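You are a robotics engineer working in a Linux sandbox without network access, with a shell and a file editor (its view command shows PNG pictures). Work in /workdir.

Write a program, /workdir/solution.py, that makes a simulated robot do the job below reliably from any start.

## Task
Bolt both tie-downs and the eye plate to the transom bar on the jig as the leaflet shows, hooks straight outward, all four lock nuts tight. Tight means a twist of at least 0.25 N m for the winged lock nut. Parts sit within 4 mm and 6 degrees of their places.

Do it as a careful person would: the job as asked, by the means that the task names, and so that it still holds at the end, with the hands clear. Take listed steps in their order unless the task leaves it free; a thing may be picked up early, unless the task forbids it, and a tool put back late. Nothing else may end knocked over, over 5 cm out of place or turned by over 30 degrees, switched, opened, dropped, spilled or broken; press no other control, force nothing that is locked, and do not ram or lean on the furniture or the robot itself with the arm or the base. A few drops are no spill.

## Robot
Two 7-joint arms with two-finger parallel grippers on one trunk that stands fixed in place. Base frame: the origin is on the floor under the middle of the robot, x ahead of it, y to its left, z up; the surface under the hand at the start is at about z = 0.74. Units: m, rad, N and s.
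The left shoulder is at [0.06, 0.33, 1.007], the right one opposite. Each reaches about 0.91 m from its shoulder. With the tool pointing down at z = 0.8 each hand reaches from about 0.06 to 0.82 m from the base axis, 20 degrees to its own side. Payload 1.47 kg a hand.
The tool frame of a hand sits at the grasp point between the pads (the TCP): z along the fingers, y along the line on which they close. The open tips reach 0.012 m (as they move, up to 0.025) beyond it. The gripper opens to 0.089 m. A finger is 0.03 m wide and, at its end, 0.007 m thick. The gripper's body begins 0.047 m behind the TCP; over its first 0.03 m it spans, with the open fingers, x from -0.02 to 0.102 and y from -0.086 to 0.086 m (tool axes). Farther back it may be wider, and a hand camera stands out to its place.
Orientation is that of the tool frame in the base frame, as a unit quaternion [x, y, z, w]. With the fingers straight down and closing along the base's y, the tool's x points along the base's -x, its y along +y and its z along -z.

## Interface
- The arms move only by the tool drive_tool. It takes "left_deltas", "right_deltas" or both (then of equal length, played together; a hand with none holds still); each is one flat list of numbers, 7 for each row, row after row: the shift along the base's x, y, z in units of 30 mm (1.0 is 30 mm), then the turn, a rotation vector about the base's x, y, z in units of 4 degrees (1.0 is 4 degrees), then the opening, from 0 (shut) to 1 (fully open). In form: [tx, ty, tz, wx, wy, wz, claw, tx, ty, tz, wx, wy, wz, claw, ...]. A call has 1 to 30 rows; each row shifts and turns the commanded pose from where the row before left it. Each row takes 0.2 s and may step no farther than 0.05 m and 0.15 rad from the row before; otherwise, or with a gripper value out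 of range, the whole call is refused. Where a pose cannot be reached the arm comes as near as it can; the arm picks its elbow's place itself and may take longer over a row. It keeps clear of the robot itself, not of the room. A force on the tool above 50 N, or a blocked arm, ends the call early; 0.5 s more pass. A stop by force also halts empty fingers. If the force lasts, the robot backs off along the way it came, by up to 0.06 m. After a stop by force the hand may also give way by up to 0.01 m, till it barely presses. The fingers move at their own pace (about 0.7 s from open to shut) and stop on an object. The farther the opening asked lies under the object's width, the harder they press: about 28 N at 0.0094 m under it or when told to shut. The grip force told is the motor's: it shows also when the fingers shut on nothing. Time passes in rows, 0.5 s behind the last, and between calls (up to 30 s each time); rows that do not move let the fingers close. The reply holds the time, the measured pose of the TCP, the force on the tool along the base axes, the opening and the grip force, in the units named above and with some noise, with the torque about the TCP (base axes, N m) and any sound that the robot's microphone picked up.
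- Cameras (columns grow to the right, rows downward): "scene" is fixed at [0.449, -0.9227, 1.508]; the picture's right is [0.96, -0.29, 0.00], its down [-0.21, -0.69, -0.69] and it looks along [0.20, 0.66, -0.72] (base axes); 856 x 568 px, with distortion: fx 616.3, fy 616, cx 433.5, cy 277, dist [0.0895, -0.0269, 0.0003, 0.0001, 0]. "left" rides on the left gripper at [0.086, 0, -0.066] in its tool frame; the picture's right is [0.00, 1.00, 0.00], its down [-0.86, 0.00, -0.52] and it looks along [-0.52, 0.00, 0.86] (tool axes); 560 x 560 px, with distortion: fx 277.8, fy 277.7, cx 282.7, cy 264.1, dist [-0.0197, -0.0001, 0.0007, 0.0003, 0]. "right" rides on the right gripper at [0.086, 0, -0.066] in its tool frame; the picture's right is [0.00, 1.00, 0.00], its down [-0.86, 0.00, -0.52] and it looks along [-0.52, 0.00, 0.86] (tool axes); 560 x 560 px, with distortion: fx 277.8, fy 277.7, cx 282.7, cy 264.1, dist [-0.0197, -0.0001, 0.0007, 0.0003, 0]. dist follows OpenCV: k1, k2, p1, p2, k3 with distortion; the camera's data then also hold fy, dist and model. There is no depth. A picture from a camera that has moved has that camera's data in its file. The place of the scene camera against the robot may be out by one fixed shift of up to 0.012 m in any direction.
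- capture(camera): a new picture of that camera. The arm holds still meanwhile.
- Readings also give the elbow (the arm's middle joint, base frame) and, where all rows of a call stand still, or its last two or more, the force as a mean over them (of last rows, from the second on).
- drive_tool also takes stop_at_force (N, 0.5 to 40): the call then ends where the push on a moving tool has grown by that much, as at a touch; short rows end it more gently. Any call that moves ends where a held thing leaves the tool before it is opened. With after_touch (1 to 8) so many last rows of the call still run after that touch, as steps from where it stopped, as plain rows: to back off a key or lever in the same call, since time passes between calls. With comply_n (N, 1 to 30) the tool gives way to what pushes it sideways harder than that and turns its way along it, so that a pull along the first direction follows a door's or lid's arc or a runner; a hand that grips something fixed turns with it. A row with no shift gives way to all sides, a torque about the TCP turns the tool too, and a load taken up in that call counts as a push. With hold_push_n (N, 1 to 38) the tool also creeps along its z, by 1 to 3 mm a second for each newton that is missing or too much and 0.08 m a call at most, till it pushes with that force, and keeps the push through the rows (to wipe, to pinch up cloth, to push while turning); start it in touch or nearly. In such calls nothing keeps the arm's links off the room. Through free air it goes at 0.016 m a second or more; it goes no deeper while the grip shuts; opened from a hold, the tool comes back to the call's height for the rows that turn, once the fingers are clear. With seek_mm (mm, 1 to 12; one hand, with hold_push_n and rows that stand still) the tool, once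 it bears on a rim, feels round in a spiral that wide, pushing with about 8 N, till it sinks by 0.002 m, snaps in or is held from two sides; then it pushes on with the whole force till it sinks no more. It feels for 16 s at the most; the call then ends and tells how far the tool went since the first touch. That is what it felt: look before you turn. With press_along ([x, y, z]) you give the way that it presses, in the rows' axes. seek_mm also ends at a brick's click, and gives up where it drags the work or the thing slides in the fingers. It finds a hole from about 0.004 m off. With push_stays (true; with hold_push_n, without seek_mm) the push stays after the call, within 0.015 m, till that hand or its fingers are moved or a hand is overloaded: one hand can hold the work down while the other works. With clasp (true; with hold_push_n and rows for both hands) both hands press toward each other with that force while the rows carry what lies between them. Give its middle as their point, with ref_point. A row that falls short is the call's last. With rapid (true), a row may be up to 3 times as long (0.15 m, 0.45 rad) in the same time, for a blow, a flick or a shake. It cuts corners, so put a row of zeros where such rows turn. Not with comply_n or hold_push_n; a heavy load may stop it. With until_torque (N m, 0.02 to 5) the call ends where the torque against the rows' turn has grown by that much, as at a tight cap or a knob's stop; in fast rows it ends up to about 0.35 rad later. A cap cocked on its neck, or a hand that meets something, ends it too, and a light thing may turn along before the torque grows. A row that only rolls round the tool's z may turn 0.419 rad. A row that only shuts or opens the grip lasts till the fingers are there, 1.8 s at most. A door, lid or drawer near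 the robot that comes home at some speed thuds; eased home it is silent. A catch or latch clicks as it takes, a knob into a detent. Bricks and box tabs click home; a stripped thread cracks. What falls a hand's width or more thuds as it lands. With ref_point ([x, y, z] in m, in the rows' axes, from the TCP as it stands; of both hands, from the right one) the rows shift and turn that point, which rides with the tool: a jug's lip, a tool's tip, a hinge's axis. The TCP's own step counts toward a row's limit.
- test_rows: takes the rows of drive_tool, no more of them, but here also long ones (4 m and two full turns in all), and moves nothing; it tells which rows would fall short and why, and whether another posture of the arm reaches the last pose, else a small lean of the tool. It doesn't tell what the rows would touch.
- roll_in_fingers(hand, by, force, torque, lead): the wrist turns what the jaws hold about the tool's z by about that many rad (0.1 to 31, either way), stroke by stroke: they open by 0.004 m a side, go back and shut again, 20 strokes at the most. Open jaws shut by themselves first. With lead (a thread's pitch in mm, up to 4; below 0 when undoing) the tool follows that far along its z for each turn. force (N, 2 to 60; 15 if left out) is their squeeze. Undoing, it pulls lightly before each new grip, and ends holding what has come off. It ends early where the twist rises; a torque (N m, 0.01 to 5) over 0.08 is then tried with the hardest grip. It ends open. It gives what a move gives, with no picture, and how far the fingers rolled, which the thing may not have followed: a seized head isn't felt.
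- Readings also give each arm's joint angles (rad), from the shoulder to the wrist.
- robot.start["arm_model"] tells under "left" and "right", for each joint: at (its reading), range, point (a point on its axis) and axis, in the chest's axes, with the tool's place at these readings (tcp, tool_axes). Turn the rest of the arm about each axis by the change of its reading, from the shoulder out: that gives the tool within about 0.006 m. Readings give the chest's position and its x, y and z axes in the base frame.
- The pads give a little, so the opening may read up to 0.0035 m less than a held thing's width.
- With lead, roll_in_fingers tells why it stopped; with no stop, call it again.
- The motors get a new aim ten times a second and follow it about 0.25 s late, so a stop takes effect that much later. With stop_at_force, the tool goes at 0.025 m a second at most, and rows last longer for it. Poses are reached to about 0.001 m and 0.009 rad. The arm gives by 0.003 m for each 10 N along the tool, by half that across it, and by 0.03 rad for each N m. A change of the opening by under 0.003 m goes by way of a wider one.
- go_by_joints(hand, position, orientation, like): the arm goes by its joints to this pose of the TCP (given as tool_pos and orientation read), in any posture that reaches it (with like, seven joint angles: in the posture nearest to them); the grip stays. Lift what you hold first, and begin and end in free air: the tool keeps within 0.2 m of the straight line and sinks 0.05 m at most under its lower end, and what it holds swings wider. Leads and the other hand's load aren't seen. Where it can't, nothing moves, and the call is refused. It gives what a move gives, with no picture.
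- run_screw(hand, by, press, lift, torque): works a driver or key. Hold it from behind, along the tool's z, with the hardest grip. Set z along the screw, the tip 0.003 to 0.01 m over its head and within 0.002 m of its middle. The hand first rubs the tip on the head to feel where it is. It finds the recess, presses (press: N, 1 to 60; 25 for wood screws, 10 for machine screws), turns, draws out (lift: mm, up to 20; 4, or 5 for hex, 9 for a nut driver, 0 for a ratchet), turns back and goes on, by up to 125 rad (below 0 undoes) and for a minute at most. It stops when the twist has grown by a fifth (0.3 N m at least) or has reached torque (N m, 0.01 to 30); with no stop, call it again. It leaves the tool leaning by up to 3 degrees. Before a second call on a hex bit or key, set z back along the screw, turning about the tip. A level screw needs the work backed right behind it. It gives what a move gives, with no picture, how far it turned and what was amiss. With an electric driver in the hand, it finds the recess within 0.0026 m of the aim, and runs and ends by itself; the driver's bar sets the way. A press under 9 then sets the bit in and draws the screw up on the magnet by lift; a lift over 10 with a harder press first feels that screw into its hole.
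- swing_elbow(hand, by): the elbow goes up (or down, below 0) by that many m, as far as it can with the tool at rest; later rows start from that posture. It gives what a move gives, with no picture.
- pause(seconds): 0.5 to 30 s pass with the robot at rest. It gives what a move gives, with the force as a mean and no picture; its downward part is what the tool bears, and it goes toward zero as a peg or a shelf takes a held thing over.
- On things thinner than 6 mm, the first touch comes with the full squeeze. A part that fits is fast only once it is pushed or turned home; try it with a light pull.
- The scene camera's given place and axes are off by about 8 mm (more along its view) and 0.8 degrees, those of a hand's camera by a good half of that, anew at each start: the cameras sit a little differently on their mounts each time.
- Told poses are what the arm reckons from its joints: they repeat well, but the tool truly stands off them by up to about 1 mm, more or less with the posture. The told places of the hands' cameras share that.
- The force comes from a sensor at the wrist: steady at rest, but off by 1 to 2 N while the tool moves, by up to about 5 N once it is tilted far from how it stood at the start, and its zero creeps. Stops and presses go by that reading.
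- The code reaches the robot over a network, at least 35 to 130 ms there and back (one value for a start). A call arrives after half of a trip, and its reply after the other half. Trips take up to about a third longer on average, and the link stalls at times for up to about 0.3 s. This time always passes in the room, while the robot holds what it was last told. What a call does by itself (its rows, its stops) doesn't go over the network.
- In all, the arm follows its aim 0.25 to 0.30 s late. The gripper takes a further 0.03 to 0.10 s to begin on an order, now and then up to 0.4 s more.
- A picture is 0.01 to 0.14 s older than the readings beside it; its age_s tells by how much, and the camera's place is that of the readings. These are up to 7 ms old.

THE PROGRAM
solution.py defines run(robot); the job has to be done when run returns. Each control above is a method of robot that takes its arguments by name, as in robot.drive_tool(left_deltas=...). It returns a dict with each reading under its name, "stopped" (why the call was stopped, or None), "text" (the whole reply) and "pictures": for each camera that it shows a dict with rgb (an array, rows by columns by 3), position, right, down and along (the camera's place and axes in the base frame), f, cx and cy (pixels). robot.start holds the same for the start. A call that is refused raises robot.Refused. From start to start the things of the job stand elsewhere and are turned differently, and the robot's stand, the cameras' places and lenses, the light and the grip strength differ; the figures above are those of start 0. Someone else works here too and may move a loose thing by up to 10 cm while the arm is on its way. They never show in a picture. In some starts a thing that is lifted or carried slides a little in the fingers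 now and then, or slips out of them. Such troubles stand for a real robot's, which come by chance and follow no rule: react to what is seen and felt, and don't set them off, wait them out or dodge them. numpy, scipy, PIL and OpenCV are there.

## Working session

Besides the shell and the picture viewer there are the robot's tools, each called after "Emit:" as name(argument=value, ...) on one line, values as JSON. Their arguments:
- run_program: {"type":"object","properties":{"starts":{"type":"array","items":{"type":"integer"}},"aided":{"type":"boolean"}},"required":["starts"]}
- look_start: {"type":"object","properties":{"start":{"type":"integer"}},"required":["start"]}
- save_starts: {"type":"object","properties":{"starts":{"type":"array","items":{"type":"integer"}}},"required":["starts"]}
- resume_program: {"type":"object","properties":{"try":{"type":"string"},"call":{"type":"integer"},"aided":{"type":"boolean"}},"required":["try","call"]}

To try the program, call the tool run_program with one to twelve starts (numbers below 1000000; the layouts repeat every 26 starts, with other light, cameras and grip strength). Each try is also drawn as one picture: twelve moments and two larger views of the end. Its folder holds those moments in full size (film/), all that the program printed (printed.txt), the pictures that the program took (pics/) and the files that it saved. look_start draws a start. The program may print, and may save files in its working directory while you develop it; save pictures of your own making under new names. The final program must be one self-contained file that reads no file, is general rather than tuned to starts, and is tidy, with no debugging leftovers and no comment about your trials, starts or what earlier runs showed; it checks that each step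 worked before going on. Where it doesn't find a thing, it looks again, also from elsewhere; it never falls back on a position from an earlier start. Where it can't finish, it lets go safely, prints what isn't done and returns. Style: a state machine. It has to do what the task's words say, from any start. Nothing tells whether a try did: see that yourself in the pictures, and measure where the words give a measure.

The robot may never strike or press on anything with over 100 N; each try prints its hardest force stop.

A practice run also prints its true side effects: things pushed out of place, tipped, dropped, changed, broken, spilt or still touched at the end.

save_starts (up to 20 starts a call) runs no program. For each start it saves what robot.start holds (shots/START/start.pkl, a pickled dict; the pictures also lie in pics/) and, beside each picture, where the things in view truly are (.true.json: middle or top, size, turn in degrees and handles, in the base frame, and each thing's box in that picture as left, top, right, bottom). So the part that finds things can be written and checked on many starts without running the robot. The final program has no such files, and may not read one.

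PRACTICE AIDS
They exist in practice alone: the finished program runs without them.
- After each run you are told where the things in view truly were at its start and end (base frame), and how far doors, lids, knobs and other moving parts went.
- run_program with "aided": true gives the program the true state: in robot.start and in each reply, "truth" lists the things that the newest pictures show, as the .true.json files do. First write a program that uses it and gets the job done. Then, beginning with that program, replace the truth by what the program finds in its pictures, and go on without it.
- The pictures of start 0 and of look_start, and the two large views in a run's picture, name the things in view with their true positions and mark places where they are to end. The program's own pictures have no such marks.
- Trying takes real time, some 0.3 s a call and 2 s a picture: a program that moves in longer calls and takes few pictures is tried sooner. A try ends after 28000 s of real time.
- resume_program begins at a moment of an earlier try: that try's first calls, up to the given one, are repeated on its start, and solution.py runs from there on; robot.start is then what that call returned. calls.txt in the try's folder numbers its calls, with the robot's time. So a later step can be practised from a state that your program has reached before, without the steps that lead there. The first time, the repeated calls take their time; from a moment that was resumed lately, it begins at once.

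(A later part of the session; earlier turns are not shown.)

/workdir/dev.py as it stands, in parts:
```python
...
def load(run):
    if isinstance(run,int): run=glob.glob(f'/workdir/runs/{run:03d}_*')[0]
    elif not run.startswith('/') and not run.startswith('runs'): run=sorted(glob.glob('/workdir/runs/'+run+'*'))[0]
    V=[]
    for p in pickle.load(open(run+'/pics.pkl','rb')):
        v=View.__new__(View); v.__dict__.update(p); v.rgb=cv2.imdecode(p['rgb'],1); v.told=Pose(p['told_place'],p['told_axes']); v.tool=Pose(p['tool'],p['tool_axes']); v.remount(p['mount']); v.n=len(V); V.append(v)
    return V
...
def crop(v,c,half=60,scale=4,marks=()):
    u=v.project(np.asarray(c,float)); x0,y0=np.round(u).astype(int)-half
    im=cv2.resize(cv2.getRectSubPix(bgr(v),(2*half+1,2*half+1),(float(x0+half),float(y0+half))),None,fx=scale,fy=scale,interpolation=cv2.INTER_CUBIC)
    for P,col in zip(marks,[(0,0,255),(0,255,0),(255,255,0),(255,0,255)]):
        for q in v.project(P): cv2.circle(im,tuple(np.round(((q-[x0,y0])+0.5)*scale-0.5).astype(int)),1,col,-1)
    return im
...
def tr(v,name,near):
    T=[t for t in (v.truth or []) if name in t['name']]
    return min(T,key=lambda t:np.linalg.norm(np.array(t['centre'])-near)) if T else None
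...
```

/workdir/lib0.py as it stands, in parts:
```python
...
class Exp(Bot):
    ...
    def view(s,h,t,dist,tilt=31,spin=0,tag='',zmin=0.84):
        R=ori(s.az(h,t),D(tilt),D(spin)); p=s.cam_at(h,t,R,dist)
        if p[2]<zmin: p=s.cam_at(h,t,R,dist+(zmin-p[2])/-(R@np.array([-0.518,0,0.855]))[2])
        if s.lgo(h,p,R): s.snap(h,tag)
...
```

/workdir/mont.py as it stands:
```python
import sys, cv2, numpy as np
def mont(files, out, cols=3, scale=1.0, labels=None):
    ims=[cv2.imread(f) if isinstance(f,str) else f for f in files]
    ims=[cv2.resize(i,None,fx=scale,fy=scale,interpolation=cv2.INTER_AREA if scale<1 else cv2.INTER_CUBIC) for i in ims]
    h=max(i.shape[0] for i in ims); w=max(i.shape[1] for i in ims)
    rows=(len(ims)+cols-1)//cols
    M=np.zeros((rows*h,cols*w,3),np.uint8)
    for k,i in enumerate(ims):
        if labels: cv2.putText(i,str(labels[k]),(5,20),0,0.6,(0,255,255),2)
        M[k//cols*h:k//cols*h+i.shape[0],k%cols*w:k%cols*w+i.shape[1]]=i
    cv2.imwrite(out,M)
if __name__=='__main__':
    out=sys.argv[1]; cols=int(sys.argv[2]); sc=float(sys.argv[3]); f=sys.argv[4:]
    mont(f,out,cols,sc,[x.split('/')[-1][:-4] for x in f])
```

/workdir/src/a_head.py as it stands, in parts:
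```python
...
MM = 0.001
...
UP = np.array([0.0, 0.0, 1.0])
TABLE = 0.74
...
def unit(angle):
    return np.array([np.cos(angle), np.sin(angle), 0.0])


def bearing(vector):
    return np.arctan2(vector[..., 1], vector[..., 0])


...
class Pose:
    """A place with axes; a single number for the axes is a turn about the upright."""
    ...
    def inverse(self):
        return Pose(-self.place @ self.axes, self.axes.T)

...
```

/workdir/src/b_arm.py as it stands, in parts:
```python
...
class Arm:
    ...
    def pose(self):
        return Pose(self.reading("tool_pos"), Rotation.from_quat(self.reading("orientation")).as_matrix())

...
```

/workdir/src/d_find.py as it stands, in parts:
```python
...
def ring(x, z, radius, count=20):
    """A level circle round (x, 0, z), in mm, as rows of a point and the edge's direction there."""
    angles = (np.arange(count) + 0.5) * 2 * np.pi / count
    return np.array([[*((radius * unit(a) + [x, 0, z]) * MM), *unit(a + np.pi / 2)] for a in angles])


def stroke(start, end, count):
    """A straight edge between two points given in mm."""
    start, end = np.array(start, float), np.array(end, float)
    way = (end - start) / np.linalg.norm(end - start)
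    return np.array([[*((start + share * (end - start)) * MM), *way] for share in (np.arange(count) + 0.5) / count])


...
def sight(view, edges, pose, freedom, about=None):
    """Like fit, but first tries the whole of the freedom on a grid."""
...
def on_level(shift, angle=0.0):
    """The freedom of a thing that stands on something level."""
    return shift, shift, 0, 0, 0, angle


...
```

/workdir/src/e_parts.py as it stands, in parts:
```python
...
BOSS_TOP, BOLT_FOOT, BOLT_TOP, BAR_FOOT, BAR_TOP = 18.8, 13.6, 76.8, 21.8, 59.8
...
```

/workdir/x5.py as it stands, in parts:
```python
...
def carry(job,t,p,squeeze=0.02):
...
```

View /workdir/view/a.png

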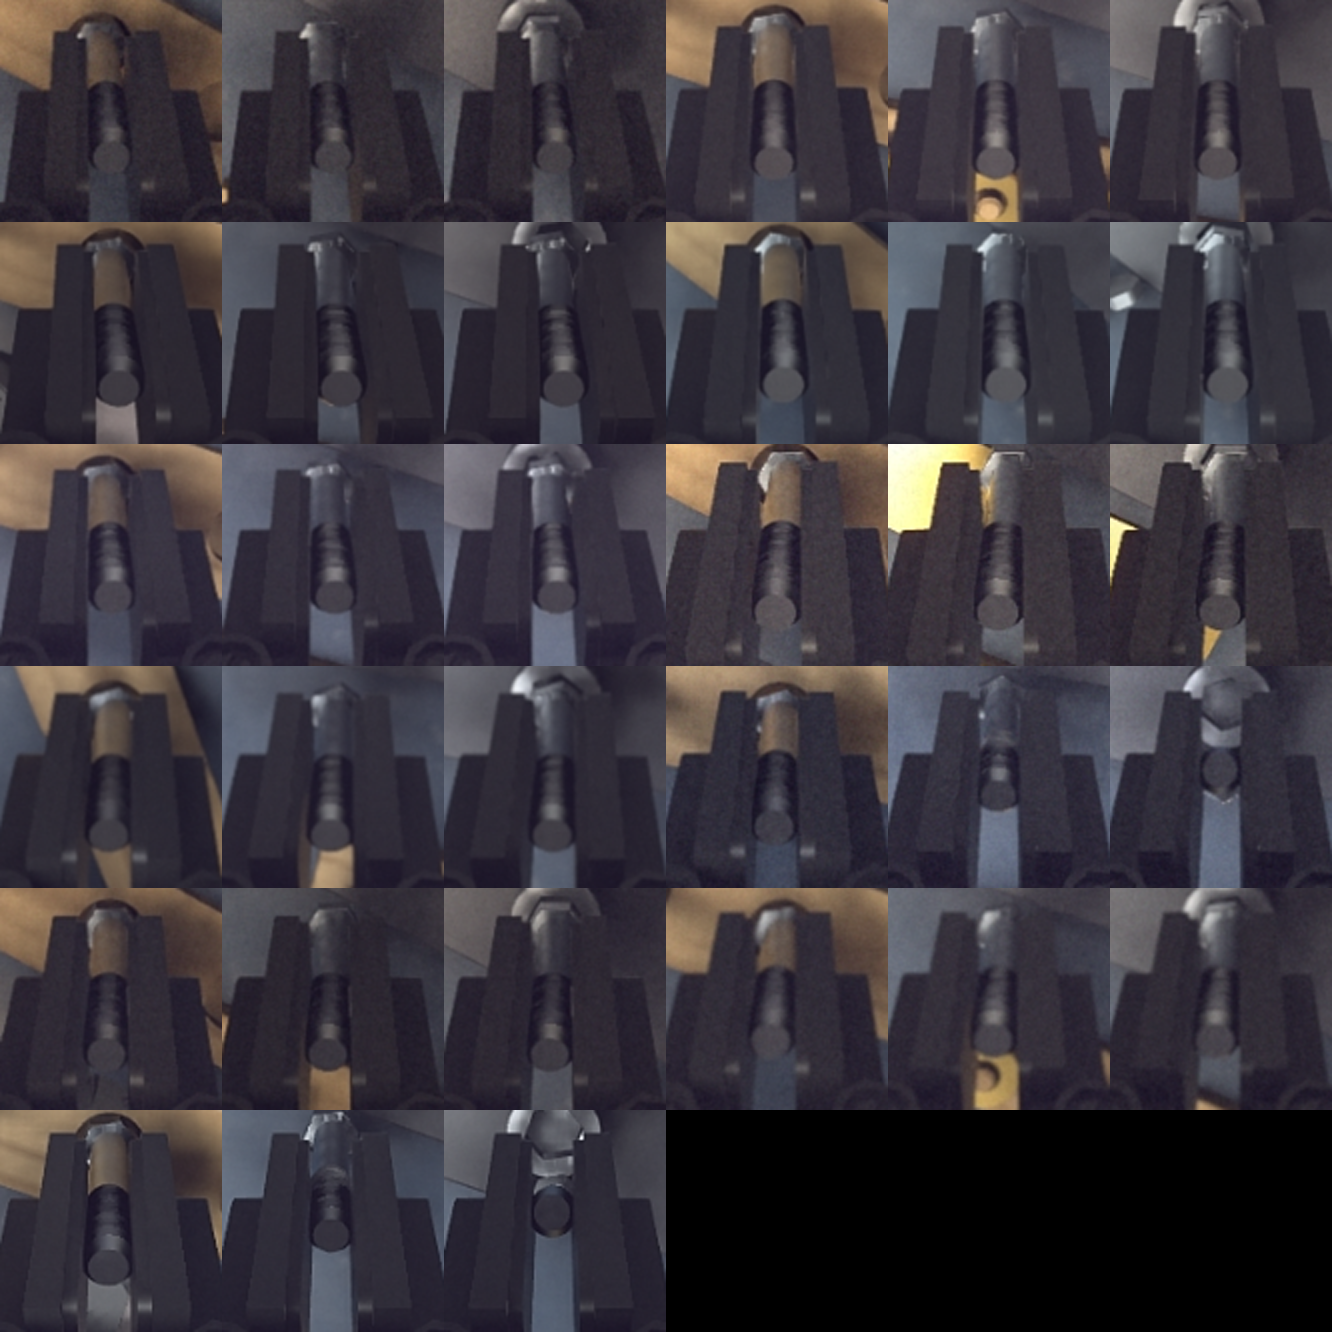

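```bash
cd /workdir && cat t2.py && grep -h " above \| touch " runs/017_start36/log.txt runs/017_start52/log.txt | cut -c1-130 | head -70; grep -h "TROUBLE\|left the tool\|stopped:" runs/017_*/log.txt | cut -c1-250 | sort | uniq -c | sort -rn | head
```

```text
from dev import *
import multiprocessing as mp
KS=[globals()[k] for k in sys.argv[1:] if not k.isdigit()]; I=[int(k) for k in sys.argv[1:] if k.isdigit()] or range(26)
def d(p): return f'{p.arm.side[0]}{"D" if p.grasp.drags else ""}{np.arccos(-p.grasp.lifted.tool.axes[2,2])/DEG:.0f}'+(f'/{np.arcsin(abs(p.grasp.tool.axes[2,1]))/DEG:.0f}' if p.grasp.flush else '')+f':{p.cost:.0f}'
def job(i):
    B=bench(i); P=Planner(fake_arms(),B); s=f'{i:2d}'; t0=time.time(); B.spots
    for K in LEAFLET_ORDER:
        if K in KS: s+=' | '+K.name[:3]
        while B.waiting(K):
            t=B.waiting(K)[0]
            if K in KS:
                p=P.next_carry(t)
                if p.thing is None: s+=' --'
                else:
                    s+=' '+('' if p.thing is t else '['+p.thing.kind.name[:3]+']')+d(p)
                    if p.seat is None: p.thing.pose=p.goal; p.thing.shifts+=1; s+='>'; continue
            t.seat=B.seat_for(t); t.pose=B.seat_pose(K,t.seat)
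    return s.replace('> ','>')+f' {time.time()-t0:.0f}s'
with mp.Pool(2) as p: print('\n'.join(p.map(job,I,1)))
[47 94s] above [0.36 0.02 7.64] None TRUE[ 0.5 -0.2  0.3] y0.7 t0
[48 95s] touch [-0.14  0.52  4.34] 0.00 [-0.4 -0.2  0.1]
[68 119s] above [-0.39  0.24  7.18] None TRUE[ 0.9 -0.9  0.7] y0.0 t0
[69 121s] touch [-0.49  0.64  4.58] 0.00 [-0.6 -0.3  0. ]
[89 145s] above [-0.11 -0.51  7.49] None TRUE[-0.2 -0.4 -0.6] y-0.0 t0
[90 146s] touch [-0.41  0.19  5.59] 0.00 [-0.4  0.2 -0.3]
[110 170s] above [ 0.13 -0.22  7.56] None TRUE[ 0.7 -0.6  0.4] y0.1 t0
[111 172s] touch [-0.47  0.68  0.16] 0.00 [-0.5  0.4  0.5]
[131 198s] above [ 0.36 -0.49 59.94] None TRUE[-0.9 -1.  -0.8] y-0.8 t3
[133 207s] touch [-0.14  0.01  5.34] 8.80 [-0.3 -0.2 -0.2]
[153 234s] above [ 0.32 -0.19 60.25] None TRUE[ 0.4 -0.4  1. ] y-0.8 t2
[155 243s] touch [0.02 0.21 4.55] 7.60 [-0.6  0.   0. ]
[177 274s] above [-0.64  0.14 59.01] None TRUE[ 1.1 -2.   3.2] y0.4 t1
[179 282s] touch [-0.64  0.04  4.01] 5.03 [-0.9 -0.4  0.6]
[201 310s] above [ 0.39  0.16 59.54] None TRUE[ 1.3 -1.3  1.7] y0.2 t1
[203 319s] touch [-0.11 -0.14  4.24] 6.29 [-1.8  0.4  1.4]
[224 351s] above [-1.   -0.92 58.32] None TRUE[-0.3 -0.  -5.1] y-0.1 t1
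[226 360s] touch [-0.2  -0.42  5.62] 0.00 [ 0.6 -0.2 -4.1]
[227 362s] touch [-0.4  -0.32  5.62] 0.00 [ 0.6 -0.3 -4.2]
[228 363s] touch [-0.4  -0.22  5.62] 0.00 [ 0.2 -0.4 -4.1]
[229 365s] touch [-0.2  -0.12  5.62] 0.00 [ 0.6 -0.4 -4.1]
[249 392s] above [-0.01 -0.32 19.42] None TRUE[ 0.1 -1.2 -1.7] y0.1 t1
[250 396s] touch [0.49 0.98 1.72] 0.00 [-0.2  0.4  0.6]
[251 397s] touch [0.59 0.88 1.82] 0.00 [-0.6  0.3  0.9]
[252 399s] touch [ 0.09 -0.02  1.82] 0.00 [-0.3  0.2  0.8]
[253 400s] touch [ 0.09 -0.02  1.82] 0.00 [-0.7  0.4  0.9]
[273 427s] above [-0.35  0.4  18.67] None TRUE[ 0.   0.1 -1.5] y0.2 t0
[274 432s] touch [0.35 0.3  1.67] 0.00 [-0.1 -0.4 -2. ]
[275 433s] touch [0.45 0.4  1.67] 0.00 [-0.1 -0.7 -1.9]
[276 434s] touch [0.35 0.3  1.57] 0.00 [-0.1  0.  -1.4]
[277 436s] touch [0.45 0.3  1.67] 0.00 [ 0.2 -0.2 -1.7]
[316 507s] above [ 0.12 -0.04 18.98] None TRUE[-1.  -0.8 -0.8] y0.0 t0
[317 511s] touch [0.02 0.06 1.38] 0.00 [-1.  -1.1 -1.7]
[338 540s] above [ 0.71 -0.63 16.59] None TRUE[-2.1 -0.6 -4.4] y0.1 t4
[339 542s] touch [ 0.41 -0.03 10.39] 12.12 [0.  0.6 2.3]
[359 565s] above [-0.24 -0.5  15.81] None TRUE[-0.2 -0.6 -0.6] y0.0 t3
[360 567s] touch [-0.24 -0.    8.31] 9.32 [-0.6 -0.1  0.2]
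[381 597s] above [ 0.52 -0.31 16.29] None TRUE[-0.5 -0.5 -0.1] y1.1 t3
[382 599s] touch [ 0.22  0.29 12.39] 9.24 [-1.2 -0.7  0.8]
[391 608s] above [ 0.72 -0.57 16.78] None TRUE[ 0.4 -0.6  1.4] y1.1 t6
[392 610s] touch [ 1.02 -0.47 10.78] 7.39 [-1.  -0.7  0.7]
[393 612s] touch [-0.08 -0.57  9.68] 7.39 [-1.6 -0.4  0.7]
[394 613s] touch [ 0.32 -0.57  5.68] 7.39 [-1.3 -0.3  2. ]
[414 637s] above [ 0.1  -0.44 15.82] None TRUE[ 0.  -0.9  0.4] y-3.1 t2
[415 639s] touch [-0.2  -0.44  7.52] 9.11 [-1.3 -0.9  1.1]
[47 90s] above [0.01 0.52 6.88] None TRUE[ 1.1 -0.5  1. ] y0.1 t0
[48 92s] touch [0.21 0.02 4.28] 0.00 [-0.5 -0.5 -0.2]
[68 115s] above [ 0.37 -0.22  7.5 ] None TRUE[1.7 0.3 0.4] y0.1 t1
[69 117s] touch [ 0.47 -0.12  5.2 ] 0.00 [-0.5  0.3  0.2]
[89 139s] above [-0.23 -0.42  7.1 ] None TRUE[1.3 0.  0.8] y0.7 t1
[90 141s] touch [-0.43 -0.32  3.1 ] 0.00 [-0.3  0.7  0. ]
[111 169s] above [-0.72  0.25  6.85] None TRUE[-1.3 -1.4  1.1] y-0.0 t0
[112 170s] touch [-0.62  0.35  5.05] 0.00 [0.  0.6 0.5]
[133 200s] above [-0.23 -0.17 60.39] None TRUE[ 1.   0.4 -0.2] y-0.7 t3
[135 208s] touch [ 0.07 -0.07  6.59] 8.70 [-0.1  0.1  0. ]
[155 233s] above [-0.44 -0.09 59.71] None TRUE[1.3 0.2 0.5] y-1.0 t2
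[157 242s] touch [0.06 0.01 6.41] 8.27 [-0.5  0.4  0.2]
[177 267s] above [-0.13  0.68 60.22] None TRUE[ 1.9 -0.5  2. ] y-5.9 t2
[179 275s] touch [-0.73  0.08  6.52] 7.92 [-0.7 -0.1  0. ]
[200 302s] above [-0.11  0.14 60.04] None TRUE[-1.3 -0.6 -0.9] y0.1 t1
[202 310s] touch [0.49 0.04 7.54] 9.27 [0.4 0.9 0.2]
[248 394s] above [ 1.05  0.1  57.1 ] None TRUE[ 0.4 -1.7  0.1] y0.4 t0
[250 403s] touch [0.85 0.3  0.4 ] 0.00 [-0.4 -0.3 -0.4]
[270 433s] above [ 0.88  0.48 19.46] None TRUE[-0.5 -0.4 -0.8] y-0.0 t1
[271 436s] touch [0.98 0.48 1.46] 0.00 [-0.3 -0.1  0.5]
      1 [432 680s] TROUBLE the tie-down does not go on
      1 [301 489s] TROUBLE the right arm was stopped on its way: stopped in row 8 (right hand): the held thing left the tool; the commanded pose is now the measured one
      1 [301 489s]   stopped: stopped in row 8 (right hand): the held thing left the tool; the commanded pose is now the measured one
      1 [216 296s] TROUBLE the wide washer does not go on
```

```bash
cd /workdir && export OMP_NUM_THREADS=1 && cat > t.py <<'EOF'
from dev import *
def flanks(view, pose, radius, low, high, count=8):
    side = radius * unit(bearing(pose.inverse.carry(view.place)) + np.pi / 2)
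    return np.vstack([stroke(low*UP + s*side, high*UP + s*side, count) for s in (-1, 1)])
ims=[]
for s in (27,28,29,30,31,32,33,34,35,36,39,50):
    V=load(f'016_start{s}'); out=[]
    for v in [v for v in V if v.tag=='bolt after']:
        t=tr(v,'bolt',v.tool.carry((0,0,0.06))); c=np.array(t['centre']); P=Pose((c[0],c[1],TABLE+BOLT_FOOT*MM))
        b,sb=sight(v,ring(0,BOSS_TOP-BOLT_FOOT,13.3,32),P,on_level(4*MM))
        E=np.vstack([ring(0,63,3.5,16),flanks(v,P,4.75,15,58,12)])
        q,sup=sight(v,E,b+3*MM*UP,(1.0*MM,1.0*MM,6*MM,0,0,0))
        out.append(f'{sb:.2f} {np.round((q.place-b.place)/MM,1)} {sup:.2f} t{t["tilt"]} z{c[2]}')
        ims.append(crop(v,P.carry((0,0,.04)),40,2,[q.carry(E[:,:3])] if len(ims)%2 else []))
    print(s,' | '.join(out))
cv2.imwrite('view/a.png',np.vstack([np.hstack(ims[k:k+8]) for k in range(0,48,8)]))
EOF
python3 t.py
```

```text
27 0.89 [-1.7 -0.6 -3.5] 0.60 t0 z0.785 | 0.89 [ -4.8  -2.9 -11.9] 0.70 t0 z0.785 | 0.93 [-0.9 -0.9 -1.1] 0.72 t0 z0.785 | 0.86 [-1.5  0.7 -8.2] 0.55 t0 z0.785
28 0.89 [0.9 0.9 2.7] 0.70 t0 z0.785 | 0.90 [-0.3  0.2  0.4] 0.70 t0 z0.785 | 0.89 [0.6 0.5 2. ] 0.60 t0 z0.785 | 0.80 [0.2 0.6 1.8] 0.82 t0 z0.785
29 0.92 [0.8 0.8 2.6] 0.80 t0 z0.785 | 0.92 [-2.2 -0.7 -5.2] 0.72 t0 z0.785 | 0.91 [0.3 0.6 2. ] 0.72 t0 z0.785 | 0.87 [-1.1  0.8 -1.5] 0.80 t0 z0.785
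30 0.81 [-0.5 -0.3  0.1] 0.82 t0 z0.785 | 0.85 [-1.3 -0.7 -1.8] 0.72 t0 z0.785 | 0.85 [-0.3 -0.5  0.8] 0.68 t0 z0.785 | 0.92 [-1.9  0.2 -3.6] 0.55 t0 z0.785
31 0.88 [-1.6  0.5 -2.8] 0.85 t0 z0.785 | 0.81 [-2.4 -0.9 -5.5] 0.72 t0 z0.785 | 0.85 [0.8 0.8 4.8] 0.75 t0 z0.785 | 0.84 [ 0.3 -0.4  1.9] 0.80 t0 z0.785
32 0.89 [-1.  -0.9 -2.5] 0.80 t0 z0.785 | 0.96 [-0.6 -0.2 -0.7] 0.65 t0 z0.785 | 0.96 [-1.4 -0.4 -2.1] 0.70 t0 z0.785 | 0.93 [-0.6 -0.1 -0.2] 0.78 t0 z0.785
33 0.88 [-3.9  0.2 -9.2] 0.68 t0 z0.785 | 0.83 [-1.9 -0.2 -4.5] 0.42 t0 z0.785 | 0.89 [-1.3 -0.1 -2.9] 0.75 t0 z0.785 | 0.84 [-1.2  0.3 -2.2] 0.68 t0 z0.785
34 0.88 [-2.2 -0.2 -4.3] 0.88 t0 z0.785 | 0.85 [6.1 2.2 9.6] 0.42 t90 z0.764 | 0.92 [-3.8 -0.7 -9.6] 0.62 t0 z0.785 | 0.81 [-2.9 -0.6 -6.8] 0.65 t0 z0.785
35 0.92 [1.3 0.8 4.9] 0.68 t0 z0.785 | 0.83 [0.6 0.5 2.1] 0.62 t0 z0.785 | 0.88 [0.5 0.3 2.3] 0.78 t0 z0.785 | 0.85 [-1.   0.3 -1.8] 0.68 t0 z0.785
36 0.85 [-1.4  0.1 -2.8] 0.78 t0 z0.785 | 0.83 [-3.3 -0.7 -8.1] 0.78 t0 z0.785 | 0.81 [-3.3 -1.6 -8.3] 0.75 t0 z0.785 | 0.92 [-3.2 -1.5 -8.3] 0.80 t0 z0.785
39 0.80 [0.4 0.2 2. ] 0.55 t0 z0.785 | 0.85 [-1.3 -0.3 -4.3] 0.57 t0 z0.785 | 0.81 [ -6.3  -0.8 -13.5] 0.47 t0 z0.785 | 0.85 [-0.9  0.2 -0.8] 0.62 t0 z0.785
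50 0.92 [-1.  -0.5 -2.7] 0.93 t0 z0.785 | 0.92 [-2.3 -0.7 -5.6] 0.82 t0 z0.785 | 0.79 [ -2.9   0.8 -10.6] 0.38 t90 z0.764 | 0.88 [-2.5 -1.3 -5.9] 0.70 t0 z0.785
```

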